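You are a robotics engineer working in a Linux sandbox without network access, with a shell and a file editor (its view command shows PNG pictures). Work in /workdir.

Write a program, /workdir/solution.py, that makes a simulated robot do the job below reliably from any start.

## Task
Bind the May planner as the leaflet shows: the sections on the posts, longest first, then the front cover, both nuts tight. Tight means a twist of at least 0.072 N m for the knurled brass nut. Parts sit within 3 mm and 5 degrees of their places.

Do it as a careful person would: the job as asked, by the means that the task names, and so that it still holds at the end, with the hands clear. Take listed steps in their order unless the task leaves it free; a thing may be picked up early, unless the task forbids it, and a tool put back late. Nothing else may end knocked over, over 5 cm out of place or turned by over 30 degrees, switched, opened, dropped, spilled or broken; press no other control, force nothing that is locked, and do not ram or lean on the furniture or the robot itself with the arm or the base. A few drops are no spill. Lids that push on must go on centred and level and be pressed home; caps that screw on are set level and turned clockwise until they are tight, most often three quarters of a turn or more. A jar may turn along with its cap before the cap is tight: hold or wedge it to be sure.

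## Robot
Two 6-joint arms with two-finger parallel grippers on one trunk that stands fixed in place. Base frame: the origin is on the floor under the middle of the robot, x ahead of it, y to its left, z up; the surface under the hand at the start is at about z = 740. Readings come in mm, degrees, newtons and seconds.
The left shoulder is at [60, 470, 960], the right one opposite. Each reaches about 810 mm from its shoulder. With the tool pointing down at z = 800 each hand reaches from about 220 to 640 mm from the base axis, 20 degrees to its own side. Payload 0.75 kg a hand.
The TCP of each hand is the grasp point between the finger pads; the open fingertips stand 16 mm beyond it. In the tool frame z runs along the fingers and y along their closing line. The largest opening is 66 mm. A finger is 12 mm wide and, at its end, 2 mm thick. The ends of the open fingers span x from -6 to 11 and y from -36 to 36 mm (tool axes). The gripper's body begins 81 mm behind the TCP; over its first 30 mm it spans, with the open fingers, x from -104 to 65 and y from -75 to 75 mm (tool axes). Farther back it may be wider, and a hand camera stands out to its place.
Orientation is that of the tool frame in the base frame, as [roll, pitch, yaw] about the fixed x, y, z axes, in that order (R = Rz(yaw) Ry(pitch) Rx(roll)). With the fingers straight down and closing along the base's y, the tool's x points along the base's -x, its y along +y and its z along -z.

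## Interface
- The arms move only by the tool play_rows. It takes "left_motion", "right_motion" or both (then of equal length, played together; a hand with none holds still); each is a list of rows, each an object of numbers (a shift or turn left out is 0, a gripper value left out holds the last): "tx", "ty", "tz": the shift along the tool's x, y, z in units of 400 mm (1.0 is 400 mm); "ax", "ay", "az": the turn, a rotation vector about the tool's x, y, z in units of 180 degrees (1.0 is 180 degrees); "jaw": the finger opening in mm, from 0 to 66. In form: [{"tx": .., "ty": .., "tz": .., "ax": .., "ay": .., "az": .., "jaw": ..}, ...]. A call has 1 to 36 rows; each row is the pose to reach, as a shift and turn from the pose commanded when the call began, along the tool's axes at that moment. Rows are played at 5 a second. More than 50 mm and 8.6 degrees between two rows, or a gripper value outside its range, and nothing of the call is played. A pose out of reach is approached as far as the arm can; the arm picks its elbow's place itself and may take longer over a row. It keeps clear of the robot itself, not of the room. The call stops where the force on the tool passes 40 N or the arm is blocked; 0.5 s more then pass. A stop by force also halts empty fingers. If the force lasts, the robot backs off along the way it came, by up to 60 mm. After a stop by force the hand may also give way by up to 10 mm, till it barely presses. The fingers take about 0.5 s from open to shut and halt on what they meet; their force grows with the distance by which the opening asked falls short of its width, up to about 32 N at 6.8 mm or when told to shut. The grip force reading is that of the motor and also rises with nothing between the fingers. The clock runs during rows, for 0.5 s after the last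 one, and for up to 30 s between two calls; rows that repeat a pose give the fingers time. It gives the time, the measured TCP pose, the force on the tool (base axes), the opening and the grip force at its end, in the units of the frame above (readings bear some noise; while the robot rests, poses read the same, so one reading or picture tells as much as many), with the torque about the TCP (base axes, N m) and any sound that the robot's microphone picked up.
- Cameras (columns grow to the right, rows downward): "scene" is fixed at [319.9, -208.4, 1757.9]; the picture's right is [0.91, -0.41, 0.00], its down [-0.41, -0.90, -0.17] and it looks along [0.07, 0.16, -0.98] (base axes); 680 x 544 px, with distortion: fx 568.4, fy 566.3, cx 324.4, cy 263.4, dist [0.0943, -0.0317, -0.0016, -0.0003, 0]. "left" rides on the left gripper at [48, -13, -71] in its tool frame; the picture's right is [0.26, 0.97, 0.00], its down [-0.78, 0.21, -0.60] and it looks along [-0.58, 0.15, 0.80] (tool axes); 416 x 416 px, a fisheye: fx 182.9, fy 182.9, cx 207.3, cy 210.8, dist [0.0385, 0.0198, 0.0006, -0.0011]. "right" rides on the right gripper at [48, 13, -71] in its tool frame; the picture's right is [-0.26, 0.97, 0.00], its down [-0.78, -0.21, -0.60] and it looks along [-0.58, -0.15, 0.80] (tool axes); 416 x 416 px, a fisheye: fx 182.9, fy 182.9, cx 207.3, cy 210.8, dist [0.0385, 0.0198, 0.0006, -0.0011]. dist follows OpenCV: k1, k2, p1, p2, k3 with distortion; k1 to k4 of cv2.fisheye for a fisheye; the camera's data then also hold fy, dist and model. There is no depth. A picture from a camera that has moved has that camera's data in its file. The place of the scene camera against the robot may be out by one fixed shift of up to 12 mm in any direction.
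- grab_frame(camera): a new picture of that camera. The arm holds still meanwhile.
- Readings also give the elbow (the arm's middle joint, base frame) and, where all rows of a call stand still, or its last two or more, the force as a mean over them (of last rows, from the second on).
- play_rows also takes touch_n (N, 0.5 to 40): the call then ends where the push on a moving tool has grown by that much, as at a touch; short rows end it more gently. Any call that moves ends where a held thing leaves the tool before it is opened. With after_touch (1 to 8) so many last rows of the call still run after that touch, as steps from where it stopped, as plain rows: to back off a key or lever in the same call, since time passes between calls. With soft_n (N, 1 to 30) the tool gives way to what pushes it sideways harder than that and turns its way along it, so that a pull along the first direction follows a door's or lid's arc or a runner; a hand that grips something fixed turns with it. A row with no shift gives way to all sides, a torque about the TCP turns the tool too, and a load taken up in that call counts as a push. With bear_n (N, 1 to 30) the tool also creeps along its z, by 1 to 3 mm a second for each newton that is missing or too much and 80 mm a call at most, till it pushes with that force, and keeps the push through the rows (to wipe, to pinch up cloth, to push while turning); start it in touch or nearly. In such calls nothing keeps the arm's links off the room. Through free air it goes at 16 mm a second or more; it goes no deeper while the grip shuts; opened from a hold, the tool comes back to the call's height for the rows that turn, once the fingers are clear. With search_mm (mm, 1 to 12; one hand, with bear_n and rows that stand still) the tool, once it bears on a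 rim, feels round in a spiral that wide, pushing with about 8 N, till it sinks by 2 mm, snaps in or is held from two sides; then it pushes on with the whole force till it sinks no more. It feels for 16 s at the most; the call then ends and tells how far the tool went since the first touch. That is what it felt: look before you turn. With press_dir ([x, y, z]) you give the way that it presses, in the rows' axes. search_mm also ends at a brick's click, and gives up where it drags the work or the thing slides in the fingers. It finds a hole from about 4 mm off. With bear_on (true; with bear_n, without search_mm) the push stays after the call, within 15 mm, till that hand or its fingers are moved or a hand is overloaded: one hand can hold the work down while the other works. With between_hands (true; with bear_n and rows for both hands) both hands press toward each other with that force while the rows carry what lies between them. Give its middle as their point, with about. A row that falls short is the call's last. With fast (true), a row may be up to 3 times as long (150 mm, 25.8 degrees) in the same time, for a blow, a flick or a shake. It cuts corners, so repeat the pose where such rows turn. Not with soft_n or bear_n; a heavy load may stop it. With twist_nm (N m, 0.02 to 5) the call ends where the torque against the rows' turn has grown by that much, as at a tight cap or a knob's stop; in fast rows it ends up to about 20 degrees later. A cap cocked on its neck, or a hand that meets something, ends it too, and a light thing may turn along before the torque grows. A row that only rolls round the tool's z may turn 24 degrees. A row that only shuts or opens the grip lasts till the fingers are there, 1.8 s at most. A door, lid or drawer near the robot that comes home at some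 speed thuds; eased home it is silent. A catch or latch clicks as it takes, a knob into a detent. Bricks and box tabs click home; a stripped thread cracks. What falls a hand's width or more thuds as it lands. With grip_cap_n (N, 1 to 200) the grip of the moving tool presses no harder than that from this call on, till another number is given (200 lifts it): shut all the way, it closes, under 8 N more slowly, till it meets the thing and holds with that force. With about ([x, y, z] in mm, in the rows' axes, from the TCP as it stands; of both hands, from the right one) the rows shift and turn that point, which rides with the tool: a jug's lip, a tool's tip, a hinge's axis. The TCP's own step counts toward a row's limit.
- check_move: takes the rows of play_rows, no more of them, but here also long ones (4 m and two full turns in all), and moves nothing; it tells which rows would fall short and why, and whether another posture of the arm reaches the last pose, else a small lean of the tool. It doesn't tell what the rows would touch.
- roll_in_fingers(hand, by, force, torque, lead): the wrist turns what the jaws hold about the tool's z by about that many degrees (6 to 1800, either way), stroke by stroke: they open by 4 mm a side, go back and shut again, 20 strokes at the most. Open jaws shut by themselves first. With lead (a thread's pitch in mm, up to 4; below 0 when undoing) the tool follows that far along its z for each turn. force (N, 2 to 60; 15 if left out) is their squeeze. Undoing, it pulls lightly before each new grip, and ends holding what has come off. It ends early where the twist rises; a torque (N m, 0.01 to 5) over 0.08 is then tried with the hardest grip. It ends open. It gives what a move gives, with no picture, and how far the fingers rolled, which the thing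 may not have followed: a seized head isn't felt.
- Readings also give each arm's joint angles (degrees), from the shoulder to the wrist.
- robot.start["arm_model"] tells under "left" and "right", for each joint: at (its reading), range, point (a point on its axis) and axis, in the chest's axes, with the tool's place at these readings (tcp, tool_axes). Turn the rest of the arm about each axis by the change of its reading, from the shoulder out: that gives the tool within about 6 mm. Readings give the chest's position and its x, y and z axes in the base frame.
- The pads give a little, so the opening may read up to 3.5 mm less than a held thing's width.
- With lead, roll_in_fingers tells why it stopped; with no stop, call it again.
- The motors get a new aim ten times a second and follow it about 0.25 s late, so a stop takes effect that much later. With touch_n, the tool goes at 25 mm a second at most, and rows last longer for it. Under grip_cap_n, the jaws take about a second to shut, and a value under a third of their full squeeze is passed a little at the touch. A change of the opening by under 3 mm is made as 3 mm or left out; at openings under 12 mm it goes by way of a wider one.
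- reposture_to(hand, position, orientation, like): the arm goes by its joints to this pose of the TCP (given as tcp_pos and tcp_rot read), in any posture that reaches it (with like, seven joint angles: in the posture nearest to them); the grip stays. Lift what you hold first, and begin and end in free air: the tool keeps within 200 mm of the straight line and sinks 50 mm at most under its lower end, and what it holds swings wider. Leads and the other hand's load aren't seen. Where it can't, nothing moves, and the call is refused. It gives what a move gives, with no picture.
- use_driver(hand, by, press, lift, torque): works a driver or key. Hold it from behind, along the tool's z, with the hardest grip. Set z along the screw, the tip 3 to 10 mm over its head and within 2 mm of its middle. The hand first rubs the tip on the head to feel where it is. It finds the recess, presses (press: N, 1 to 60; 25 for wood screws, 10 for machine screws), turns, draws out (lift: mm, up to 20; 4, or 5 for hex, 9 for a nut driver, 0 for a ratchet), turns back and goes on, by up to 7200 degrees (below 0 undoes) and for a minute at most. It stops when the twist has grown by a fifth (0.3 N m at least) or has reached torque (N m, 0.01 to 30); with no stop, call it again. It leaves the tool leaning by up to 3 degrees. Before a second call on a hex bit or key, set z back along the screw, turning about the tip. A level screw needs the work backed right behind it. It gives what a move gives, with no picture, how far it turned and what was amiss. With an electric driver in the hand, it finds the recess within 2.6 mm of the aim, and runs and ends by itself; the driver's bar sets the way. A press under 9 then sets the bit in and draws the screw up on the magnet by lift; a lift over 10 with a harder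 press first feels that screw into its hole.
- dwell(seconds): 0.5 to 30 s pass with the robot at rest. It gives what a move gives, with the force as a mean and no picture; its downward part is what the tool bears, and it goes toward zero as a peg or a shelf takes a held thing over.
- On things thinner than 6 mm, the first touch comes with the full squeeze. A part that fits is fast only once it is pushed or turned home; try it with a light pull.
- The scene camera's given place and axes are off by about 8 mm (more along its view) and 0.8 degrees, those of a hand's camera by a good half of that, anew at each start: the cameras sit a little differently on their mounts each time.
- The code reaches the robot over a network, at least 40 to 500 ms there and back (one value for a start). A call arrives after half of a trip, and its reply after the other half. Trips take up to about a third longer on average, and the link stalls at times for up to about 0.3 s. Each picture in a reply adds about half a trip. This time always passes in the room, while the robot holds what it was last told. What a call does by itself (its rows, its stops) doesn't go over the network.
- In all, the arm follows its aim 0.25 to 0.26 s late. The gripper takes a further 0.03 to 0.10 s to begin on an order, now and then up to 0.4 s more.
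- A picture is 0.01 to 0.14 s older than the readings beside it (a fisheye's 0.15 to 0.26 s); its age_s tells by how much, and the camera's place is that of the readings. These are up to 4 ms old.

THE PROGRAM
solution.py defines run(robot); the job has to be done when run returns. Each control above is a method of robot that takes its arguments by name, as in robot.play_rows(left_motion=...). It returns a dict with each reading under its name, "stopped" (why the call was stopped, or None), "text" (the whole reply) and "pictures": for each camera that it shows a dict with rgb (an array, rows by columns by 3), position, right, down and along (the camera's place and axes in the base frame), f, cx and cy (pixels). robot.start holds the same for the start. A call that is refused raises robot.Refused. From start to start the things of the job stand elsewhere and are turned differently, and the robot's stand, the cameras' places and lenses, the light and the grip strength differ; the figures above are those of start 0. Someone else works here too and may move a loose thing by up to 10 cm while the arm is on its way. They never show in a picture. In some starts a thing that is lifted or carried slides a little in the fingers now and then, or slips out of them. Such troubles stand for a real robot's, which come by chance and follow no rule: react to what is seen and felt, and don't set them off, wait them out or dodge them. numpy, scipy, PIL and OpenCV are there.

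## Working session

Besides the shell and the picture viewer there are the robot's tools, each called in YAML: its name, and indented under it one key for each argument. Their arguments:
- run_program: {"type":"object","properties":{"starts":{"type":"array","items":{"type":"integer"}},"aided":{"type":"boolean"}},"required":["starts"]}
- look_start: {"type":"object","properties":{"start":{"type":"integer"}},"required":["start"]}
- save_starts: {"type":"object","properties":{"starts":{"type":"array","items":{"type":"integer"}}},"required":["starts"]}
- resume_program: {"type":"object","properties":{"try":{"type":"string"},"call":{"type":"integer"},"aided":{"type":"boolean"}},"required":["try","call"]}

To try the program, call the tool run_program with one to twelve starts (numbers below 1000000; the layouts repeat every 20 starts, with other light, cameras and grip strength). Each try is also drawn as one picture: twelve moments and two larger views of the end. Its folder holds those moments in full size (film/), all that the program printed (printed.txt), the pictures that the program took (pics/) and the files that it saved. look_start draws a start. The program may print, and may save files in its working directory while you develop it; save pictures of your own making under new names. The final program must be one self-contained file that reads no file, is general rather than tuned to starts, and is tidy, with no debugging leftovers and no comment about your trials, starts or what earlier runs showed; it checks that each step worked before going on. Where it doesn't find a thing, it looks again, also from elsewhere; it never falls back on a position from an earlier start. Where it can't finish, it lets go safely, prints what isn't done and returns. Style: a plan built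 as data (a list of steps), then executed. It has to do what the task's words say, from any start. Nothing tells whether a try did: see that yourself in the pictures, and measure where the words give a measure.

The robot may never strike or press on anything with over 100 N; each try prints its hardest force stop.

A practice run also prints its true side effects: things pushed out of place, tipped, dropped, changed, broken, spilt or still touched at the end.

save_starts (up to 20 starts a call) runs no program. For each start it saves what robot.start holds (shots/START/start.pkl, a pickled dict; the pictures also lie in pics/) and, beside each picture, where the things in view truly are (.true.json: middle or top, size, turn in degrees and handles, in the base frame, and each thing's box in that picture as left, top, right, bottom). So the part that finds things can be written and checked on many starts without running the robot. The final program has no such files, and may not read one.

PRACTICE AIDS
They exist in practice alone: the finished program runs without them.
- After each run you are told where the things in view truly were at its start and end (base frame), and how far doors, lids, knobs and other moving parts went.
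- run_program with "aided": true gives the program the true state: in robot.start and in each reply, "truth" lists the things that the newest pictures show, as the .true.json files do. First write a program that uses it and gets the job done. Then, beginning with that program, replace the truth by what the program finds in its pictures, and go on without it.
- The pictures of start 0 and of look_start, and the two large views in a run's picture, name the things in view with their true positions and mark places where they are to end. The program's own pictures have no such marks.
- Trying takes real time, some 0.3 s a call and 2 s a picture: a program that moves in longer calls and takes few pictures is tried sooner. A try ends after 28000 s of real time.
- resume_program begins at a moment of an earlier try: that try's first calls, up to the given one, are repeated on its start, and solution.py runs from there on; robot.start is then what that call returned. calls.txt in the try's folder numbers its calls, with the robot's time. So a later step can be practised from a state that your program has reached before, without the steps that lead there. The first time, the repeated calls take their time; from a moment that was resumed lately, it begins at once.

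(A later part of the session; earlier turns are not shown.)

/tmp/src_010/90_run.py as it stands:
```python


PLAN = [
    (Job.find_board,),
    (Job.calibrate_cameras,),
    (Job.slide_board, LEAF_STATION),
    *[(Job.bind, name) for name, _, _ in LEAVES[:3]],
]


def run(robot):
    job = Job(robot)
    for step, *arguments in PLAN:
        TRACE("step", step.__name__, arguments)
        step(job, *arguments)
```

```bash
cd /workdir && cat src/30_arm.py
```

```text
# ---------------------------------------------------------------- arms

class Setback(Exception):
    """Something went wrong that another attempt may put right."""


def expect(holds, otherwise):
    if not holds:
        raise Setback(otherwise)


class Chain:
    """An arm's kinematics, in the frame of its readings."""

    def __init__(self, start, side):
        model = start["arm_model"][side]
        chest = frame(start["chest position"], *start["chest axes"])
        self.rest = np.radians(model["at"])[JOINTS]
        self.limits = np.radians(model["range"])[JOINTS]
        self.points = apply(chest, model["point"])[JOINTS]
        self.axes = unit(np.array(model["axis"])[JOINTS] @ chest[:3, :3].T)
        self.tool = chest @ frame(model["tcp"], *model["tool_axes"])
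        self.shoulder = self.points[1]
        self.spin = np.sign(self.axes[5] @ self.tool[:3, 2])

    def forward(self, q):
        """The tool's pose at these joint angles, and the Jacobian there."""
        turns = Rotation.from_rotvec(self.axes * (q - self.rest)[:, None]).as_matrix()
        T, axes, points = np.eye(4), [], []
        for axis, point, turn in zip(self.axes, self.points, turns):
            axes.append(T[:3, :3] @ axis)
            points.append(apply(T, point))
            link = np.eye(4)
            link[:3, :3], link[:3, 3] = turn, point - turn @ point
            T = T @ link
        T = T @ self.tool
        return T, np.vstack([np.cross(axes, T[:3, 3] - np.array(points)).T, np.array(axes).T])

    def solve(self, goal, q):
        """The joint angles nearest to q that reach the goal, or come closest to it."""
        weight = np.array([1, 1, 1, 200, 200, 200])
        for _ in range(40):
            T, J = self.forward(q)
            miss = np.r_[goal[:3, 3] - T[:3, 3], np.radians(turn_of(goal @ inv(T)))] * weight
            J = J * weight[:, None]
            step = np.linalg.solve(J.T @ J + 25 * np.eye(6), J.T @ miss)
            q = np.clip(q + step * min(1, 0.3 / max(abs(step).max(), 1e-9)), *self.limits.T)
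            if abs(step).max() < 2e-5:
                break
        return q


class Arm:
    """One arm with its camera.

    The joints are soft and stick, so each aim leads the wanted pose by the sag that was last
    seen and by the friction in the direction of travel. The readings are off from the truth
    in a smooth way, so each picture of the board leaves an anchor that ties them to it.
    """

    def __init__(self, robot, side):
        self.robot, self.side = robot, side
        self.sign = 1 if side == "left" else -1
        self.chain = Chain(robot.start, side)
        self.note(robot.start)
        self.aim = self.goal = self.read
        self.sag, self.slack, self.unloaded = -SAG, np.zeros(6), self.force[2]
        self.given_mount = inv(self.read) @ View(robot.start["pictures"][side]).read
        self.mount = self.given_mount
        self.anchor, self.anchors, self.knows_posts = None, [], False
        self.load = self.held = self.source = None

    def note(self, reply):
        self.read = pose(reply[self.side + "_tcp_pos"])
        self.read[:3, :3] = Rotation.from_euler("xyz", reply[self.side + "_tcp_rot"], degrees=True).as_matrix()
        self.q = self.chain.solve(self.read, np.radians(reply[self.side + "_joint angles"])[JOINTS])
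        self.jaw = reply[self.side + "_gripper_width"]
        self.force = np.array(reply[self.side + "_force"])
        self.twist = -self.read[:3, 2] @ reply[self.side + "_wrist_torque"]

    @property
    def push(self):
        return self.force[2] - self.unloaded

    @property
    def rolled(self):
        """How far the last joint is turned clockwise from the middle of its range."""
        return self.chain.spin * np.degrees(self.q[5])

    def aims(self, path):
        """The poses to command so that the readings follow the path."""
        q, aims = self.chain.solve(self.goal, self.q), []
        for T in path:
            ahead = self.chain.solve(T, q)
            self.slack = np.clip(self.slack + 6 * (ahead - q), -FRICTION, FRICTION)
            aims.append(self.chain.forward(ahead + self.sag + self.slack)[0])
            q = ahead
        self.goal = path[-1]
        return aims

    def learn_sag(self):
        lead = self.chain.solve(self.aim, self.q) - self.q - self.slack
        self.sag, self.goal, self.unloaded = np.clip(lead, -MOST_SAG, MOST_SAG), self.read, self.force[2]

    def halt(self):
        """After a stop the robot holds the tool where it is, and takes that as the aim."""
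        self.aim, self.goal, self.sag = self.read, self.read, -self.slack

    def reaches(self, goal):
        miss = six(inv(goal) @ self.chain.forward(self.chain.solve(goal, self.q))[0])
        return np.linalg.norm(miss[:3]) < 3 and np.linalg.norm(miss[3:]) < 2

    def swing(self, point, shift, turn):
        """The turn about the wrist that shifts a point sideways and turns it about the vertical."""
        (x, y, z), spin = point - apply(self.read, -WRIST * Z), np.radians(turn)
        wrist = apply(self.aim, -WRIST * Z)
        return pose(wrist, np.degrees([(spin * x - shift[1]) / z, (spin * y + shift[0]) / z, spin])) @ pose(-wrist)

    def nudge(self, point, shift, turn, wiggle=0):
        """Shift a point that rides with the tool a little, and turn it about the vertical.

        All but the way down is left to the wrist, whose joints stick far less than the others.
        With wiggle, the point weaves by that many mm to all sides on its way.
        """
        swing = self.swing(point, shift, turn)
        aim = raised(swing @ self.aim, min(0, shift[2] - (apply(swing, point) - point)[2]))
        lead = six(inv(self.read) @ aim)
        expect(np.linalg.norm(lead[:3]) < 40 and np.linalg.norm(lead[3:]) < 9, "the arm doesn't follow")
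        count, aims = 24 if wiggle else 1 + int(np.linalg.norm(shift) / FINE_PACE), []
        for share in np.arange(1, count + 1) / count:
            x, y, yaw = wiggle * np.array([1, 0.7, 0.15]) * np.sin(np.pi * share * np.array([8, 3, 5]))
            aims.append(self.swing(point, (x, y), yaw) @ between(self.aim, aim, share))
        play({self: aims + [aim]})
        self.goal = self.read

    def heave(self, height=None):
        """Raise the aim by the shoulder alone; with no height, just so that it neither pushes nor pulls."""
        q = self.chain.solve(self.aim, self.q)
        q[1] = self.q[1] + self.sag[1] if height is None else q[1] + height / self.chain.forward(q)[1][2, 1]
        play({self: [self.chain.forward(q)[0]] * 2})
        self.goal = self.read

    def grip(self, jaw, **options):
        play({self: [self.aim] * 6}, jaw, **options)
        self.goal = self.read

    def roll(self, turn, rest=1):
        """Roll the tool clockwise, by its last joint alone."""
        count = max(1, int(np.ceil(abs(turn) / ROW_ROLL)))
        aims = [self.aim @ pose(turn=turn * (k + 1) / count * Z) for k in range(count)]
        play({self: aims + aims[-1:] * rest})
        self.goal = self.read

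    def roll_to(self, angle):
        self.roll(angle - self.rolled)

    def jump(self, goal):
        """Go through free air by the joints; this also makes the aim known again."""
        q = self.chain.solve(goal, self.q)
        like = np.insert(np.degrees(q), 2, 0.0)
        aim = self.chain.forward(q - SAG)[0]
        self.note(self.robot.reposture_to(
            hand=self.side, position=aim[:3, 3].tolist(), like=like.tolist(),
            orientation=Rotation.from_matrix(aim[:3, :3]).as_euler("xyz", degrees=True).tolist()))
        self.aim, self.goal, self.sag, self.slack = aim, self.read, -SAG, np.zeros(6)

    def picture(self):
        view = View(self.robot.grab_frame(camera=self.side)["pictures"][self.side])
        view.mask_hand(inv(self.mount), self.jaw)
        self.read = view.read @ inv(self.given_mount)
        return view

    def plane(self, T):
        """The turn of the arm's own vertical plane when the tool is at T."""
        out = apply(T, -WRIST * Z) - self.chain.shoulder
        return pose(turn=np.degrees(np.arctan2(out[1], out[0])) * Z)[:3, :3]


def drive(routes, pace=FREE_PACE, jaw=None, free=True):
    """Take arms together through waypoints (poses as read); pace is in mm a row.

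    A free move touches nothing, so it comes to rest and shows how far the arm sags.
    """
    paths = {arm: [] for arm in routes}
    corners = {arm: [arm.goal] + list(route) for arm, route in routes.items()}
    for k in range(len(next(iter(routes.values())))):
        legs = np.array([six(inv(c[k]) @ c[k + 1]) for c in corners.values()])
        count = int(np.ceil(max(np.linalg.norm(legs[:, :3], axis=1).max() / pace,
                                np.linalg.norm(legs[:, 3:], axis=1).max() / ROW_TURN, 1)))
        for arm, c in corners.items():
            paths[arm] += [between(c[k], c[k + 1], (i + 1) / count) for i in range(count)]
    play({arm: arm.aims(path + path[-1:] * REST_ROWS * free) for arm, path in paths.items()}, jaw)
    if free:
        for arm in routes:
            arm.learn_sag()


def play(aims, jaw=None, **options):
    """Command each arm's poses, one a row."""
    robot = next(iter(aims)).robot
    for first in range(0, len(next(iter(aims.values()))), MOST_ROWS):
        parts = {arm: poses[first:first + MOST_ROWS] for arm, poses in aims.items()}
        reply = robot.play_rows(**options, **{arm.side + "_motion": [row(inv(arm.aim) @ T, jaw) for T in part]
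                                              for arm, part in parts.items()})
        for arm, part in parts.items():
            arm.aim = part[-1]
            arm.note(reply)
            if reply["stopped"]:
                arm.halt()
        if reply["stopped"]:
            raise Setback(reply["stopped"])


def row(step, jaw):
    values = np.r_[step[:3, 3] / 400, turn_of(step) / 180]
    entry = dict(zip(("tx", "ty", "tz", "ax", "ay", "az"), values.tolist()))
    return entry if jaw is None else dict(entry, jaw=float(jaw))
```

```bash
cd /workdir && cat src/40_board.py src/50_parts.py
```

```text
# ---------------------------------------------------------------- the board

def finger_edges(jaw):
    edges = Edges()
    for side in (-1, 1):
        flip, out = np.array([1, side, 1]), side * jaw / 2 * Y
        for a, b, (start, end), free in FINGER_OUTLINE:
            a, b = a * flip + out, b * flip + out
            edges += Edges.line(a + start * (b - a), a + end * (b - a), unit(free * flip), step=1.5)
    return edges


def board_edges():
    width, length, _ = BOARD_SIZE
    edges = Edges.rectangle(-width / 2, width / 2, -length / 2, length / 2, step=6, sign=-1)
    near, far = CRADLE_ENDS
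    for side in (-1, 1):
        x = CRADLE_X + side * LEAF_WIDTH / 2
        edges += Edges.line((x, 3 - near, CRADLE_TOP), (x, near - 3, CRADLE_TOP), -side * X, 3, 4)
        edges += Edges.line((CRADLE_X + 2 - CRADLE_HALF_WIDTH, side * far, CRADLE_TOP),
                            (CRADLE_X - 2 + CRADLE_HALF_WIDTH, side * far, CRADLE_TOP), -side * Y, CRADLE_TOP, 2)
        x = CRADLE_X + side * CRADLE_HALF_WIDTH
        for end in (-1, 1):
            edges += Edges.line((x, end * (near + 2), CRADLE_TOP), (x, end * (far - 2), CRADLE_TOP),
                                -side * X, CRADLE_TOP, 2)
    edges.channel = "wood"
    return edges


def search_board(views, cameras):
    """The rough pose of the board, which is greener than the table round it."""
    step, half = 10, np.array([400, 700])
    inner = (BOARD_SIZE[1] // step | 1, BOARD_SIZE[0] // step | 1)
    best = (0.012 * inner[0] * inner[1], None)
    for yaw in range(-30, 31, 3):
        T, vote = pose((500, 0, TABLE_HEIGHT + BOARD_SIZE[2]), yaw * Z), 0
        for view, camera in zip(views, cameras):
            points, rgb, free = view.top_down(inv(camera) @ T, -half, half, 0, step)
            green, free = greenness(rgb), free & (rgb.max(-1) > 55)
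            vote = vote + free * np.clip(green - np.percentile(green[free], (10, 90)).mean(), -0.06, 0.06)
        inside, around = (cv2.boxFilter(vote, -1, (inner[0] + rim, inner[1] + rim), normalize=False,
                                        borderType=cv2.BORDER_CONSTANT) for rim in (0, 10))
        score = 2 * inside - around
        if score.max() > best[0]:
            best = score.max(), T @ pose(points[np.unravel_index(score.argmax(), score.shape)])
    return best[1]


class Anchor:
    """A camera's pose as read, its true pose as the board shows it and the doubt that was left."""

    def __init__(self, arm, read, true, doubt):
        self.arm, self.camera, self.doubt = arm, true, doubt
        self.read = read @ inv(arm.given_mount)

    @property
    def true(self):
        return self.camera @ inv(self.arm.mount)

    def doubt_at(self, read):
        step = six(inv(self.read) @ read)
        far = np.linalg.norm(step[:3]) + 3 * np.linalg.norm(step[3:])
        return self.doubt + spread(*[0.15 + 0.02 * far] * 3, *[0.06 + 0.008 * far] * 3)


class Board:
    """Where the board lies, and how each arm's readings map onto it."""

    def __init__(self, arms):
        self.arms, self.edges, self.T = arms, board_edges(), np.eye(4)

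    def error(self, arm, read):
        """The shift and the turn that lead from a reading to the true pose (base axes)."""
        known, true = arm.anchor.read, arm.anchor.true
        swing = arm.plane(read) @ arm.plane(known).T
        return true[:3, 3] - known[:3, 3], swing @ true[:3, :3] @ known[:3, :3].T @ swing.T

    def true_of(self, arm, read):
        """The tool's pose on the board for a reading."""
        shift, turn = self.error(arm, read)
        return inv(self.T) @ frame(read[:3, 3] + shift, *(turn @ read[:3, :3]).T)

    def read_of(self, arm, true):
        """The reading at which the tool has this pose on the board."""
        read = true = self.T @ true
        for _ in range(3):
            shift, turn = self.error(arm, read)
            read = frame(true[:3, 3] - shift, *(turn.T @ true[:3, :3]).T)
        return read

    def recall(self, arm, read):
        """Go by the anchor that tells most about this reading."""
        arm.anchor = min(arm.anchors, key=lambda anchor: np.trace(anchor.doubt_at(read)[:3, :3]))

    def glance(self, arm):
        """A picture; its attribute board is the board's pose in it, as far as that is known."""
        view = arm.picture()
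        self.recall(arm, arm.read)
        view.board = inv(self.true_of(arm, arm.read) @ arm.mount)
        return view

    def locate(self, arm, view, doubt, solids, held=(), least=35):
        """The board's fit to a picture, or None."""
        tool = (inv(view.board) @ inv(arm.mount))[:3, 3]
        hiding = [solid.moved(view.board) for solid in solids] + [solid.moved(inv(arm.mount)) for solid in held]
        if np.trace(doubt[:3, :3]) > 12:
            fit = view.fit_wide(view.board, self.edges, doubt, hiding, tool)
        else:
            fit = view.fit(view.board, self.edges, doubt, (5, 3, 2), hiding, tool)
        TRACE("track", arm, view, fit, self.edges, hiding)
        return fit if fit.used >= least and fit.share > 0.5 else None

    def keep(self, arm, view, fit):
        view.board, arm.anchor = fit.T, Anchor(arm, view.read, self.T @ inv(fit.T), fit.cov)
        arm.anchors.append(arm.anchor)

    def track(self, arm, view, solids, held=()):
        """Find the board near its place in a picture and keep that as an anchor; tells whether it was found."""
        doubt = arm.anchor.doubt_at(arm.read)
        fit = self.locate(arm, view, doubt, solids, held)
        if fit is None:
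            fit = self.locate(arm, view, doubt + spread(15, 15, 5, 2, 2, 3), solids, held, 80)
            if fit is None:
                return False
            shift = (inv(arm.mount @ fit.T) - inv(arm.mount @ view.board))[:3, 3]
            expect(np.linalg.norm(shift) < 8 + 2 * np.sqrt(doubt[0, 0]), "the board has moved")
        self.keep(arm, view, fit)
        return True

    def find(self, solids):
        """Search for the board in a picture from each hand, far apart; returns the pictures, or None."""
        if all(arm.anchors for arm in self.arms):
            views = [self.glance(arm) for arm in self.arms]
            cameras, doubt = [self.T @ inv(view.board) for view in views], spread(10, 10, 4, 1.5, 1.5, 2)
        else:
            views = [arm.picture() for arm in self.arms]
            cameras, doubt = [view.read for view in views], spread(22, 22, 8, 4, 4, 5)
        guess, fits = search_board(views, cameras), []
        if guess is None:
            return None
        for arm, view, camera in zip(self.arms, views, cameras):
            view.board = inv(camera) @ guess
            fits.append(self.locate(arm, view, doubt, solids, least=80)
                        or self.locate(arm, view, doubt + spread(15, 15, 5, 2, 2, 3), solids, least=80))
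        if None in fits:
            return None
        read = np.array([arm.read[:3, 3] for arm in self.arms])
        true = np.array([inv(arm.mount @ fit.T)[:3, 3] for arm, fit in zip(self.arms, fits)])
        a, b = read[0] - read[1], true[0] - true[1]
        T = pose(turn=np.degrees(np.arctan2(a[1], a[0]) - np.arctan2(b[1], b[0])) * Z)
        T[:3, 3] = (read - apply(T, true)).mean(0)
        if np.linalg.norm(apply(T, true) - apply(self.T, true), axis=1).max() > 3:
            self.T = T
            for arm in self.arms:
                arm.anchors, arm.knows_posts = [], False
        for arm, view, fit in zip(self.arms, views, fits):
            self.keep(arm, view, fit)
        TRACE("board", self.T)
        return views


# ---------------------------------------------------------------- the planner's parts

class Leaf:
    """A section or the cover; T is its pose on the board where that is known."""

    width = LEAF_WIDTH

    def __init__(self, name, length, thickness):
        self.name, self.length, self.thickness = name, length, thickness
        self.T = None
        half = LEAF_WIDTH / 2
        self.outline = Edges.rectangle(-half, half, -length, 0, wall=thickness, step=2.5)
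        self.edges = sum((Edges.circle((*hole, 0), HOLE_RADIUS, -1, thickness) for hole in HOLES), self.outline)
        self.edges.channel = "wood" if name == COVER else "light"
        self.middle = (0, -min(length, 130) / 2, 0)

    def solid(self, T):
        return Box((-LEAF_WIDTH / 2, -self.length, -self.thickness), (LEAF_WIDTH / 2, 0, 0), T)


def board_colour(view):
    _, rgb, free = view.top_down(view.board, (-155, -360), (155, 360), 0, 5)
    rgb = rgb[free & (rgb.max(-1) > 40)]
    return np.median(rgb[greenness(rgb) >= np.percentile(greenness(rgb), 55)], 0)


def strangeness(rgb, colour):
    """Over 1 where a colour isn't that of the board, lit or in shade."""
    light = rgb @ colour / (colour @ colour)
    tint = np.linalg.norm(rgb - light[..., None] * colour, axis=-1) / (np.linalg.norm(rgb, axis=-1) + 30)
    return np.maximum(tint / 0.1, (light - 1) / 0.45)


def dark_dots(view, z):
    """The places on a level over the board that look like punched holes."""
    points, rgb, free = view.top_down(view.board, (-270, -480), (270, 480), z)
    value = cv2.GaussianBlur(rgb.max(-1) * free, (0, 0), 1.2)
    ring = cv2.circle(np.zeros((13, 13), np.uint8), (6, 6), 6, 1)
    depth = free * (cv2.erode(value, ring) - value) / (cv2.erode(value, ring) + 20)
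    peak = (depth > 0.12) & (value <= cv2.erode(value, np.ones((7, 7))))
    return points[peak][np.argsort(-depth[peak])[:60]]


def leaf_length(view, T, colour):
    """How far a leaf whose punched end is at T (camera frame) runs, or None if that is hidden."""
    points, rgb, free = view.top_down(T, (-20, -225), (20, -95), 0)
    profile, free = np.median(rgb, 0)[::-1], free.mean(0)[::-1] > 0.6
    leaf = strangeness(profile, colour) > 1
    ends = np.flatnonzero(~(leaf[6:-8] | leaf[7:-7] | leaf[8:-6])) + 6
    if len(ends) == 0 or not free[ends[0] + 2]:
        return None
    near = np.arange(ends[0] - 4, ends[0] + 5)
    return 96 + near[np.linalg.norm(profile[near + 2] - profile[near - 2], axis=-1).argmax()]


def leaf_guesses(view, z):
    """Poses at which a dark dot is one of a leaf's holes and its outline shows round it."""
    half, run = LEAF_WIDTH / 2, np.linspace(0, 1, 12)
    rim = np.array([[(-half, -8 - 95 * t, 0) for t in run], [(half, -8 - 95 * t, 0) for t in run],
                    [(40 * t - 20, 0, 0) for t in run]])
    inward = 4 * np.array([X, -X, -Y])[:, None]
    turns = [pose(turn=angle * Z) @ pose(-np.r_[hole, 0]) for angle in range(0, 360, 3) for hole in HOLES]
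    probes = np.array([apply(T, [rim + inward, rim - inward]) for T in turns])
    guesses = []
    for dot in dark_dots(view, z):
        uv = view.pixels(apply(view.board, probes + dot))
        rgb, free = view.sample(view.rgb, uv), view.sample(view.free, uv).all(1)
        step = np.linalg.norm(rgb[:, 0] - rgb[:, 1], axis=-1) / (np.linalg.norm(rgb, axis=-1).max(1) + 30)
        sides = np.where(free, np.minimum(step / 0.25, 1), 0.6).mean(-1)
        score = (sides.min(-1) + sides.mean(-1)) / 2
        if score.max() > 0.65:
            guesses.append((score.max(), pose(dot) @ turns[score.argmax()]))
    return [T for _, T in sorted(guesses, key=lambda guess: -guess[0])]


def find_leaves(view, leaves):
    """The poses on the board of those leaves that the picture shows, by name."""
    colour, found = board_colour(view), {}
    head = Leaf("", 300, 4).edges
    head = head[head.point[:, 1] > -108]
    for T in leaf_guesses(view, LEAF_REST + 2):
        if any(np.linalg.norm(apply(inv(T) @ other, (0, -50, 0)) - (0, -50, 0)) < 12 for other in found.values()):
            continue
        fit = view.fit(view.board @ T, head, spread(3, 3, 4, 1, 1, 3), (6, 4, 3, 2), pivot=(0, -50, 0))
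        length = leaf_length(view, fit.T, colour) if fit.used > 45 and fit.share > 0.65 else None
        TRACE("head", fit, inv(view.board) @ fit.T, length)
        if length is not None:
            leaf = min(leaves, key=lambda leaf: abs(leaf.length - length))
            if abs(leaf.length - length) < 5:
                found.setdefault(leaf.name, inv(view.board) @ fit.T)
    return found


class Nut:
    """A cap nut; its frame lies in the middle of its closed top."""

    name, width = "nut", 2 * NUT_RADIUS

    @staticmethod
    def solid(T):
        return Box((-NUT_RADIUS, -NUT_RADIUS, -NUT_HEIGHT), (NUT_RADIUS, NUT_RADIUS, 0), T)

    @staticmethod
    def outline(T):
        """Its silhouette when it is at T in a camera's frame."""
        eye = inv(T)[:3, 3]
        top, foot = (Edges.circle((0, 0, z), NUT_RIM, 1, count=36) for z in (0, -NUT_HEIGHT))
        facing = ((eye - top.point) * top.bright).sum(1) < 0
        edges = top[~facing] + foot[facing]
        edges.channel = "brass"
        return edges


def find_nuts(view, solids):
    """The poses on the board of the loose nuts that the picture shows standing."""
    points, rgb, free = view.top_down(view.board, (-200, -400), (200, 400), NUT_HEIGHT / 2)
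    free &= view.visible(apply(view.board, points), [solid.moved(view.board) for solid in solids], 4)
    brass = free * (cv2.GaussianBlur(yellowness(rgb), (0, 0), 1) - yellowness(board_colour(view)))
    core = cv2.GaussianBlur(cv2.erode(brass, cv2.getStructuringElement(cv2.MORPH_ELLIPSE, (11, 11))), (0, 0), 2)
    ring = cv2.circle(np.zeros((37, 37), np.float32), (18, 18), 17, 1, 2)
    plain = cv2.filter2D((brass < 0.12).astype(np.float32), -1, ring / ring.sum())
    peak = (core > 0.15) & (plain > 0.6) & (core >= cv2.dilate(core, np.ones((15, 15))))
    found = []
    for point in points[peak][np.argsort(-core[peak])[:8]]:
        guess = view.board @ pose(point + NUT_HEIGHT / 2 * Z)
        edges = Nut.outline(guess)
        guess = view.best_shift(guess, edges, lattice((5, 1), (5, 1), (0, 1)))
        fit = view.fit(guess, edges, spread(2, 2, 1, 0.1, 0.1, 0.1), (3, 2, 2), noise=0.45)
        T = inv(view.board) @ fit.T
        TRACE("nut?", point, T[:3, 3], fit.used, fit.seen, fit.rms, core[tuple((point[:2] + (200, 400)).astype(int))])
        if fit.used >= 28 and all(np.linalg.norm((T - other)[:3, 3]) > NUT_RADIUS for other in found):
            found.append(T)
    return found


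def cover_colour(view):
    _, rgb, free = view.top_down(view.board, (CRADLE_X - 24, 0), (CRADLE_X + 10, 95), STACK_TOP, 3)
    expect(free.any(), "the cover isn't to be seen")
    return np.median(rgb[free], 0)


def bears_nut(view, post):
    """Whether the picture shows brass all round the tip of this post."""
    uv = view.pixels(apply(view.board, Edges.circle(post, NUT_RIM - 1.5, 1, count=24).point))
    brass = np.percentile(yellowness(view.sample(view.rgb, uv)), 70) - yellowness(cover_colour(view))
    TRACE("bears", brass)
    return brass > 0.09
```

```bash
cd /workdir && sed -n 1,420p src/60_job.py
```

```text
# ---------------------------------------------------------------- the job

def hand(arm, point, lean, at=(0, 0, 0), roll=0):
    """The tool leaning to its own side, with its point 'at' on the given point; unrolled, it closes along x."""
    s, c = np.sin(np.radians(lean)), np.cos(np.radians(lean))
    T = frame(point, (0, -arm.sign * c, s), -arm.sign * X, (0, -arm.sign * s, -c))
    return T @ pose(turn=roll * Z) @ pose(-np.asarray(at, float))


def upright(point):
    """The tool pointing straight down and closing along y."""
    return pose(point, 180 * Y)


class Job:
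    """The steps of the job. Poses are in the board's frame."""

    def __init__(self, robot):
        self.robot = robot
        self.arms = self.left, self.right = Arm(robot, "left"), Arm(robot, "right")
        self.board = Board(self.arms)
        self.leaves = {entry[0]: Leaf(*entry) for entry in LEAVES}
        self.stack, self.turned = [], {}
        self.home = None

    # -- moving

    def where(self, arm):
        return self.board.true_of(arm, arm.read)

    def go(self, arm, *poses, **options):
        drive({arm: [self.board.read_of(arm, T) for T in poses]}, **options)

    def go_both(self, place, **options):
        drive({arm: [self.board.read_of(arm, place(arm))] for arm in self.arms}, **options)

    def rise(self, arm, height):
        """Lift the tool straight up to a height over the board."""
        T = self.where(arm)
        if T[2, 3] < height - 3:
            self.go(arm, raised(T, min(14, height - T[2, 3])), pace=NEAR_PACE, free=False)
            self.go(arm, raised(T, height - T[2, 3]), pace=CARRY_PACE)

    def travel(self, arm, T, **options):
        """Go to T over the top of everything on the board."""
        expect(arm.reaches(self.board.read_of(arm, T)), "a place is out of the arm's reach")
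        self.rise(arm, CARRY_HEIGHT)
        self.go(arm, raised(T, max(0, CARRY_HEIGHT - T[2, 3])), T, pace=CARRY_PACE, **options)

    def withdraw(self, arm):
        """Let go and take the hand back over its own end of the board."""
        arm.grip(min(OPEN, arm.jaw + 25))
        arm.load = None
        self.rise(arm, CARRY_HEIGHT)
        if arm.sign * arm.rolled > 0:
            arm.roll_to(-60 * arm.sign)
        self.travel(arm, self.survey_pose(arm), jaw=OPEN)

    def lower(self, arm, goal, point, gate=0.0, within=0.45, span=0):
        """Let the tool down to the goal step by step, keeping its point over its place there.

        The last 'gate' mm are begun only once all within 'span' of the point is in line.
        It ends early where the tool meets something, and returns how far short that is.
        """
        target, waits, lag = apply(goal, point), 0, 0
        for _ in range(60):
            now = self.where(arm)
            miss, yaw = apply(now, point) - target, heading(now @ inv(goal))
            TRACE("lower", arm, miss, yaw, arm.push, lag)
            if miss[2] < 0.4 or arm.push > 3 * TOUCH or (arm.push > TOUCH and lag > 2):
                break
            room, gain = miss[2] - gate, 1.0
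            if room > 0.6:
                down, gain = min(room, 3.5), 1.0 if gate else 0.5
            elif room < -1.5:
                down, gain = min(miss[2], 1.5), 0.5
            elif np.linalg.norm(miss[:2]) + span * abs(np.radians(yaw)) < within or waits > 7:
                down = min(miss[2], 1.5)
            else:
                down, waits = 0, waits + 1
            before = arm.read[2, 3]
            arm.nudge(apply(arm.read, point), self.board.T[:3, :3] @ np.r_[-gain * miss[:2], -down], -gain * yaw)
            lag = max(0, 0.8 * lag + down - (before - arm.read[2, 3]))
        return miss[2]

    # -- looking

    def solids(self):
        return ([leaf.solid(leaf.T) for leaf in self.leaves.values() if leaf.T is not None]
                + [Nut.solid(pose((*POSTS[number, :2], STACK_TOP + NUT_HEIGHT))) for number in self.turned])

    def survey_pose(self, arm):
        out, height, lean = SURVEY
        return hand(arm, (0, arm.sign * out, height), lean)

    def note_leaves(self, view):
        """Note the loose leaves that a picture shows."""
        for name, T in find_leaves(view, self.leaves.values()).items():
            if self.leaves[name] not in self.stack:
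                self.leaves[name].T = T

    def look(self, arm):
        view = self.board.glance(arm)
        self.board.track(arm, view, self.solids())
        return view

    def sight_board(self):
        """Find the board and the loose leaves on it."""
        views = self.board.find(self.solids())
        for view in views or ():
            self.note_leaves(view)
        return views is not None

    def survey(self, shift=np.eye(4)):
        """Find the board anew from over both its ends; shift is how it should have moved."""
        for lift in (0, 40, 80):
            self.go_both(lambda arm: shift @ raised(self.survey_pose(arm), lift), jaw=OPEN)
            if self.sight_board():
                return
        raise Setback("the binding board can't be made out")

    # -- the board

    def find_board(self):
        out, height, lean = SURVEY
        for x, lift in ((470, 30), (400, 80), (520, 80)):
            for arm in self.arms:
                arm.jump(hand(arm, (x, arm.sign * out - 30, TABLE_HEIGHT + height + lift), lean))
            if self.sight_board():
                return
        raise Setback("the binding board isn't to be seen")

    def calibrate_cameras(self):
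        """Find where each camera sits on its hand, from its fingers' outline over the bare table."""
        waiting = list(self.arms)
        for x, out in ((0, 90), (60, 110), (-60, 70)):
            fits = {arm: Fit(inv(arm.given_mount), spread(5, 5, 6, 0.35, 0.35, 0.35), 0, 0, 0) for arm in waiting}
            for jaw in (OPEN, 44):
                self.go_both(lambda arm: hand(arm, (x, arm.sign * (BOARD_SIZE[1] / 2 + out), 80), 0), jaw=jaw)
                for arm, fit in fits.items():
                    view, edges = arm.picture(), finger_edges(arm.jaw)
                    view.free = view.lens
                    T = fit.T if fit.used else view.best_shift(fit.T, edges[::2], lattice((16, 2), (16, 2), (20, 2)))
                    fits[arm] = view.fit(T, edges, fit.cov, (5, 3, 2, 2))
            for arm, fit in fits.items():
                TRACE("mount", arm, fit)
                if fit.share > 0.8 and fit.rms < 0.3:
                    arm.mount = inv(fit.T)
                    waiting.remove(arm)
            if not waiting:
                self.survey()
                self.home = self.board.T
                return
        raise Setback("a hand's camera can't be calibrated")

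    def slide_board(self, place):
        """Take the board between both hands by its ends and slide it over the table."""
        goal = self.home if place is None else pose((*place, self.board.T[2, 3]))
        for _ in range(3):
            self.carry_board(goal)
            self.survey(inv(self.board.T) @ goal)
            miss = six(inv(goal) @ self.board.T)
            if np.linalg.norm(miss[:2]) < (25 if place is None else 14) and abs(miss[5]) < 3:
                return
        raise Setback("the board won't slide to its place")

    def carry_board(self, goal):
        """Press the pad of each hand's outer finger on an end of the board and take it along."""
        start, table = self.board.T, -BOARD_SIZE[2]

        def pad(arm, gap, z):
            tip = FINGER_TIP + arm.sign * OPEN / 2 * Y
            return hand(arm, (0, arm.sign * (BOARD_SIZE[1] / 2 + gap), z), SLIDE_LEAN, tip, 90 * arm.sign)

        self.go_both(lambda arm: pad(arm, 14, 60), jaw=OPEN)
        self.go_both(lambda arm: pad(arm, 14, table + 16), pace=NEAR_PACE)
        self.go_both(lambda arm: pad(arm, 14, table + 6), pace=3)
        floor = dict.fromkeys(self.arms, table + 6)
        for _ in range(6):
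            if all(arm.force[2] > TOUCH for arm in self.arms):
                break
            for arm in self.arms:
                floor[arm] -= 2 * (arm.force[2] <= TOUCH)
            self.go_both(lambda arm: pad(arm, 14, floor[arm]), pace=2, free=False)
            TRACE("slide", self)
        self.go_both(lambda arm: pad(arm, -SLIDE_SQUEEZE, floor[arm] + 3), pace=4, free=False)
        TRACE("slide", self)
        grip = {arm: inv(start) @ arm.read for arm in self.arms}
        lead = {arm: (arm.goal - arm.read)[:3, 3] for arm in self.arms}
        count = int(np.ceil(np.linalg.norm(goal[:2, 3] - start[:2, 3]) / 20))
        for k in range(count + 1):
            T = between(start, goal, min(1, (k + 1) / count))
            drive({arm: [pose(lead[arm]) @ T @ grip[arm]] for arm in self.arms}, pace=4, free=False)
            miss = {arm: (T @ grip[arm] - arm.read)[:3, 3] for arm in self.arms}
            TRACE("slide", self, miss)
            for arm in self.arms:
                along = np.mean([m[1] for m in miss.values()])
                lead[arm] += 0.7 * np.clip((miss[arm][0], along, miss[arm][2] + arm.force[2] / 8), -8, 8)
        drive({arm: [pose(10 * arm.sign * goal[:3, 1] + 2 * Z) @ arm.read] for arm in self.arms}, pace=4, free=False)
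        TRACE("slide", self)
        drive({arm: [raised(arm.goal, 70)] for arm in self.arms}, pace=CARRY_PACE)

    # -- the leaves

    def seat(self, leaf):
        """The leaf's pose on top of the stack."""
        top = CRADLE_TOP + sum(other.thickness for other in self.stack) + leaf.thickness
        return pose((CRADLE_X, BACK_BOARD_LENGTH / 2, top))

    @staticmethod
    def hover(leaf, gap):
        """The leaf's pose with its underside this far over the posts."""
        return pose((CRADLE_X, BACK_BOARD_LENGTH / 2, POST_TOP + gap + leaf.thickness))

    def hanging(self, leaf):
        """The leaf's pose if it is caught on the posts' steps and droops on its other side."""
        gap = STACK_TOP + leaf.thickness - self.seat(leaf)[2, 3]
        droop = min(MOST_DROOP, np.degrees(gap / (LEAF_WIDTH / 2 + BETWEEN_HOLES[0])))
        return raised(self.seat(leaf), gap) @ pose(BETWEEN_HOLES, -droop * Y) @ pose(-BETWEEN_HOLES)

    @staticmethod
    def grasp(arm, leaf):
        """The tool's pose in the leaf's frame."""
        return hand(arm, (0, -LEAF_GRIP, -leaf.thickness - TIP_BELOW), LEAF_LEAN, FINGER_TIP)

    def sight_posts(self, arm):
        """With no leaf in the way, learn which readings put the hand over the posts."""
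        leaf = self.leaves[COVER]
        for gap in (60, 8):
            self.go(arm, self.hover(leaf, gap) @ self.grasp(arm, leaf), pace=CARRY_PACE)
            expect(self.board.track(arm, self.board.glance(arm), self.solids()), "the cradle isn't to be seen")
        arm.knows_posts = True

    def search_leaf(self, leaf):
        """Look for a leaf from over all parts of the board."""
        for x, out, height in SEARCH:
            for arm in self.arms:
                if leaf.T is None:
                    self.travel(arm, hand(arm, (x, arm.sign * out, height), SURVEY[2]), jaw=OPEN)
                    self.note_leaves(self.look(arm))
                    self.travel(arm, self.survey_pose(arm))
        expect(leaf.T is not None, f"the {leaf.name} isn't to be seen")

    def bind(self, name):
        leaf = self.leaves[name]
        self.search_leaf(leaf)
        arm = self.left if apply(leaf.T, leaf.middle)[1] > 40 else self.right
        if not arm.knows_posts:
            self.sight_posts(arm)
        self.pick_leaf(arm, leaf)
        self.thread_leaf(arm, leaf)
        self.release_leaf(arm, leaf)
        self.travel(arm, self.survey_pose(arm))

    def pick_leaf(self, arm, leaf):
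        grasp, T, leaf.T = self.grasp(arm, leaf), leaf.T, None
        self.travel(arm, raised(T @ grasp, 65), jaw=OPEN)
        for height, doubt in ((24, spread(6, 6, 4, 2, 2, 3)), (8, spread(2, 2, 1.5, 1, 1, 1))):
            view = self.board.glance(arm)
            fit = view.fit_wide(view.board @ T, leaf.edges, doubt, pivot=leaf.middle)
            TRACE("leaf", arm, view, fit, leaf.edges, (), view.board @ T)
            expect(fit.used > 60 and fit.share > 0.7, f"the {leaf.name} isn't where it was")
            T = inv(view.board) @ fit.T
            self.go(arm, raised(T @ grasp, height), pace=NEAR_PACE)
        self.lower(arm, T @ grasp, FINGER_TIP, gate=5, within=1.5)
        arm.grip(LEAF_WIDTH - 10, grip_cap_n=LEAF_FORCE)
        expect(abs(arm.jaw - LEAF_WIDTH) < 3.5, f"the fingers missed the {leaf.name}")
        arm.load, arm.held, arm.source = leaf, inv(self.where(arm)) @ T, T
        TRACE("grip", arm, arm.held)
        self.rise(arm, CARRY_HEIGHT)

    def watch_leaf(self, arm, leaf):
        """Measure how the leaf sits in the fingers, and where they are; returns the leaf's pose."""
        expect(abs(arm.jaw - LEAF_WIDTH) < 3.5, f"the {leaf.name} slipped out")
        view, guess = self.board.glance(arm), inv(arm.mount) @ arm.held
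        for doubt in (spread(1, 2, 1.5, 2, 1, 1), spread(2, 8, 3, 8, 3, 3)):
            fit = view.fit_wide(guess, leaf.edges, doubt, pivot=(0, -LEAF_GRIP, 0))
            TRACE("held", arm, view, fit, leaf.edges, (), guess)
            if fit.used > 50 and fit.share > 0.55:
                arm.held = arm.mount @ fit.T
                self.board.track(arm, view, self.solids(), [leaf.solid(arm.held)])
                return self.where(arm) @ arm.held
        raise Setback(f"the {leaf.name} can't be made out in the fingers")

    def thread_leaf(self, arm, leaf):
        """Bring the leaf's holes over the tips of the posts and on to their shanks."""
        self.go(arm, self.hover(leaf, 28) @ inv(arm.held), pace=CARRY_PACE)
        self.watch_leaf(arm, leaf)
        for _ in range(3):
            self.go(arm, self.hover(leaf, 22) @ inv(arm.held), self.hover(leaf, 9) @ inv(arm.held), pace=3)
            if tilt(self.watch_leaf(arm, leaf)) < 2.5:
                self.lower(arm, self.hover(leaf, -4) @ inv(arm.held), apply(arm.held, BETWEEN_HOLES), 5.5, span=37)
                if self.ease_leaf(arm, leaf):
                    return
            self.rise(arm, CARRY_HEIGHT)
        raise Setback(f"the {leaf.name} won't go on the posts")

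    def ease_leaf(self, arm, leaf):
        """Wiggle the leaf under a light push past the step below the posts' tips; tells whether it went.

        The cover's seat lies too close under the step to tell the two apart, so it gets all wiggles.
        """
        for size in WIGGLES:
            T = self.watch_leaf(arm, leaf)
            miss = apply(T, [(*hole, -leaf.thickness) for hole in HOLES]) - POSTS
            height = POST_TOP + miss[:, 2].max()
            TRACE("holes", miss, arm.push)
            if height > POST_TOP - 1 and size > WIGGLES[1] or abs(miss[:, :2]).max() > HOLE_RADIUS:
                return False
            if height < STACK_TOP - 1:
                return True
            shift = np.r_[-0.5 * miss[:, :2].mean(0), -3.5 * (arm.push < TOUCH and tilt(T) < 3.5)]
            arm.nudge(apply(arm.read @ arm.held, BETWEEN_HOLES), self.board.T[:3, :3] @ shift, -0.5 * heading(T), size)
        return leaf.name == COVER and height < STACK_TOP + 3

    def release_leaf(self, arm, leaf):
        """Run the leaf down the posts, let it go and see that it lies on the stack."""
        seat, held, point = self.seat(leaf), arm.held, apply(arm.held, BETWEEN_HOLES)
        fingers = max(0, 1.5 - apply(inv(held), FINGER_TIP)[2] - leaf.thickness)
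        for size in WIGGLES:
            if self.lower(arm, raised(seat, fingers + 0.5) @ inv(held), point) < 3:
                break
            arm.nudge(apply(arm.read, point), np.zeros(3), 0, size)
        else:
            raise Setback(f"the {leaf.name} jams on the posts")
        arm.grip(OPEN)
        arm.load = None
        self.go(arm, self.hover(leaf, 9) @ inv(held), pace=NEAR_PACE)
        view, hanging = self.board.glance(arm), self.hanging(leaf)
        self.board.track(arm, view, self.solids() + [leaf.solid(seat), leaf.solid(hanging)])
        fit = max((view.fit(view.board @ T, leaf.edges, doubt, (4, 3, 2), pivot=leaf.middle)
                   for T, doubt in ((seat, spread(1, 1, 1.5, 1, 1, 1)), (hanging, spread(1, 1, 3, 2, 4, 1)))),
                  key=lambda fit: fit.used)
        TRACE("seated", arm, view, fit, leaf.edges, (), view.board @ seat)
        leaf.T = inv(view.board) @ fit.T
        miss = apply(leaf.T, leaf.middle) - apply(seat, leaf.middle)
        expect(fit.share > 0.5 and abs(miss).max() < 3 and tilt(leaf.T) < 2.8,
               f"the {leaf.name} doesn't lie on the stack")
        self.stack.append(leaf)

    # -- the nuts

    def search_nut(self, arm):
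        """The pose of a loose nut."""
        for x, y in NUT_SEARCH:
            over = upright((x, y, 125))
            if arm.reaches(self.board.read_of(arm, over)):
                self.travel(arm, over, jaw=NUT_OPENING)
                found = find_nuts(self.look(arm), self.solids())
                if found:
                    return max(found, key=lambda T: T[1, 3])
        raise Setback("no loose nut is to be seen")

    def fit_nut(self, arm, view, guess, doubt):
        """The nut's pose in the camera's frame."""
        edges = Nut.outline(guess)
        reach = 2 * np.sqrt(doubt[0, 0])
        start = view.best_shift(guess, edges, lattice((reach, 0.5), (reach, 0.5), (0, 1)))
        fit = view.fit(start, edges, doubt, (3, 2, 2), noise=0.6)
        TRACE("nutfit", arm, view, fit, edges, (), guess)
        expect(fit.used >= 10 and fit.share > 0.6, "the nut isn't where it was")
        return fit.T

    def pick_nut(self, arm):
        """Take a nut with the fingertips down on the board, which tells how deep it sits in them."""
        T, held = self.search_nut(arm), pose(NUT_AXIS - NUT_HEIGHT * Z, 180 * Y)
        self.travel(arm, raised(T @ inv(held), 45))
        for doubt, height in ((4, 22), (2, 16)):
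            view = self.look(arm)
            T = inv(view.board) @ self.fit_nut(arm, view, view.board @ T, spread(doubt, doubt, 0.3, 0.1, 0.1, 0.1))
            T = pose(T[:3, 3])
            self.go(arm, raised(T @ inv(held), height), pace=NEAR_PACE)
        short = self.lower(arm, raised(T @ inv(held), -6), held[:3, 3], gate=12, within=0.7)
        expect(abs(short - 6) < 4.5, "the fingers didn't reach the board beside the nut")
        arm.grip(NUT_RADIUS, grip_cap_n=NUT_FORCE)
        expect(abs(arm.jaw - Nut.width) < 3, "the fingers missed the nut")
        arm.load, arm.held, arm.source = Nut, held, self.where(arm) @ held
        self.watch_nut(arm, self.board.glance(arm))
        self.rise(arm, CARRY_HEIGHT)

    def watch_nut(self, arm, view):
        """Measure how the nut sits in the fingers; returns how far it has moved in them."""
        expect(abs(arm.jaw - Nut.width) < 3, "the nut slipped out")
        view.free, before = view.lens, arm.held
        arm.held = arm.mount @ self.fit_nut(arm, view, inv(arm.mount) @ before, spread(1.5, 0.2, 0.2, 0.1, 0.1, 0.1))
        TRACE("in hand", arm.held[:3, 3])
        return np.linalg.norm((arm.held - before)[:3, 3])

    def set_nut(self, arm, post):
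        """Set the nut over the post's tip, which it takes in by a good millimetre."""
        def over(gap):
            return pose(post + (gap + NUT_HEIGHT) * Z) @ inv(arm.held)

        for _ in range(2):
            self.go(arm, over(35), pace=CARRY_PACE)
            expect(self.watch_nut(arm, self.look(arm)) < 1.2, "the nut has shifted in the fingers")
            self.go(arm, over(10), pace=3)
            self.look(arm)
            foot = apply(arm.held, -NUT_HEIGHT * Z)
            met = sunk = 8 - self.lower(arm, over(-8), foot, gate=9.5)
            if -1.5 < met < 1.4:
                arm.nudge(apply(arm.read, foot), np.zeros(3), 0, WIGGLES[0])
                sunk = post[2] - apply(self.where(arm), foot)[2]
            TRACE("set", met, sunk)
            if max(sunk - 0.7, sunk - met - 0.9) > 0 and sunk < 5:
                arm.load = None
                return
            self.rise(arm, CARRY_HEIGHT)
        raise Setback("the nut won't go on the post")

    def meet_nut(self, arm, place):
        """Bring the open fingers round the nut that stands there, with their tips clear of the cover."""
        heaved, nudges = False, 0
        for _ in range(16):
            miss = apply(self.where(arm), NUT_AXIS) - (*place[:2], TURNING_HEIGHT)
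            TRACE("  centre", miss.round(1), arm.force)
            expect(np.linalg.norm(miss[:2]) < 9 and arm.push < 3 * TOUCH, "the fingers don't get round the nut")
            if abs(miss[2]) > 2:
```

```bash
cd /workdir && sed -n '421,$p' src/60_job.py; cat src/90_run.py
```

```text
                arm.heave(-3 * np.sign(miss[2]))
                heaved = True
            elif heaved:
                arm.heave()
                heaved = False
            elif np.linalg.norm(miss[:2]) > 1.4 and nudges < 4:
                arm.nudge(apply(arm.read, NUT_AXIS), self.board.T[:3, :3] @ np.r_[-0.8 * miss[:2], 0], 0)
                nudges += 1
            else:
                return
        raise Setback("the fingers don't settle round the nut")

    def reach_for_nut(self, arm, number):
        """Come down on a nut that was left on its post."""
        post = POSTS[number]
        for height, pace in ((65, CARRY_PACE), (40, NEAR_PACE)):
            self.go(arm, upright(post + height * Z), pace=pace, jaw=NUT_OPENING)
            view = self.board.glance(arm)
            expect(self.board.track(arm, view, self.solids()), "the board isn't where it was")
        if not bears_nut(view, post):
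            del self.turned[number]
            raise Setback("the nut has come off its post")
        arm.roll_to(-STROKE / 2)
        now = self.where(arm)
        self.lower(arm, pose((*post[:2], TURNING_HEIGHT + 1) - apply(now, NUT_AXIS)) @ now, NUT_AXIS, 11, 1.5)
        arm.heave()
        self.meet_nut(arm, post)

    def roll_back(self, arm):
        """Let go of the nut on its post and make ready for the next stroke."""
        place = apply(self.where(arm), NUT_AXIS)
        arm.heave()
        arm.grip(NUT_OPENING)
        arm.roll_to(-STROKE / 2)
        self.meet_nut(arm, place)

    @staticmethod
    def grip_nut(arm, force):
        arm.grip(0, grip_cap_n=force)
        expect(abs(arm.jaw - Nut.width) < 3, "the fingers missed the nut on its post")

    def tighten_nut(self, arm):
        """Make a stroke in small steps with the hardest grip; tells whether the nut got tight.

        It is tight once it takes ample twist, over the joint's own friction, or enough
        twist while it stands still, so that its corners force the fingers apart.
        """
        idle, twists, jaws = [], [], []
        for _ in range(7):
            arm.roll(1.5, rest=2)
            idle.append(arm.twist)
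        self.grip_nut(arm, HARDEST_GRIP)
        while arm.rolled < STROKE / 2:
            arm.roll(3.5, rest=2)
            twists.append(arm.twist - np.mean(idle[1:]))
            jaws.append(arm.jaw)
            twist = sum(twists[-4:]) / 4
            if twist >= AMPLE_TWIST or twist >= SLIP_TWIST and arm.jaw > min(jaws) + 0.6:
                TRACE("tight", np.round(idle, 2), np.round(twists, 2), jaws)
                return True
        TRACE("loose", np.round(idle, 2), np.round(twists, 2), jaws)
        return False

    def fasten(self, number):
        arm = self.left
        if number in self.turned:
            self.reach_for_nut(arm, number)
        else:
            self.pick_nut(arm)
            self.set_nut(arm, POSTS[number])
            self.turned[number] = STROKE / 2 - arm.rolled
            arm.roll_to(STROKE / 2)
            self.roll_back(arm)
        while self.turned[number] < THREAD_TURN:
            self.grip_nut(arm, RUNNING_FORCE)
            arm.roll_to(STROKE / 2)
            self.turned[number] += STROKE
            TRACE("stroke", self.turned[number], arm.jaw, arm.twist, arm.force, apply(self.where(arm), NUT_AXIS))
            self.roll_back(arm)
        while not self.tighten_nut(arm):
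            self.turned[number] += STROKE
            expect(self.turned[number] < MOST_TURN, "the nut doesn't get tight")
            self.roll_back(arm)
        arm.heave()
        self.withdraw(arm)

    # -- after a setback

    def recover(self):
        """Put down what a hand still holds and take both hands out of the way."""
        for arm in self.arms:
            arm.goal = arm.read
            if arm.load and abs(arm.jaw - arm.load.width) < 3.5:
                down = arm.source @ inv(arm.held)
                self.travel(arm, raised(down, 12))
                self.lower(arm, down, FINGER_TIP)
            if arm.anchor:
                self.withdraw(arm)
        if self.home is not None:
            self.survey()


PLAN = [
    ("find the binding board", Job.find_board),
    ("calibrate the cameras", Job.calibrate_cameras),
    ("bring the board within both hands' reach", Job.slide_board, LEAF_STATION),
    *[(f"put the {name} on the posts", Job.bind, name) for name, _, _ in LEAVES],
    ("bring the posts within upright reach", Job.slide_board, NUT_STATION),
    ("screw the first nut tight", Job.fasten, 0),
    ("screw the second nut tight", Job.fasten, 1),
    ("slide the board back to its place", Job.slide_board, None),
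]


def attempt(robot, step, *arguments):
    """Try a step once; returns what went wrong, or None."""
    try:
        step(*arguments)
    except (Setback, robot.Refused) as setback:
        TRACE("SETBACK", setback)
        return str(setback)
    return None


def run(robot):
    job = Job(robot)
    for done, (title, step, *arguments) in enumerate(PLAN):
        TRACE("step", title)
        for _ in range(ATTEMPTS):
            fault = attempt(robot, step, job, *arguments)
            if fault is None:
                break
            print(f"Trying to {title}: {fault}")
            attempt(robot, job.recover)
        else:
            print("Not done:", "; ".join(entry[0] for entry in PLAN[done:]))
            return
    print("The planner is bound.")
```

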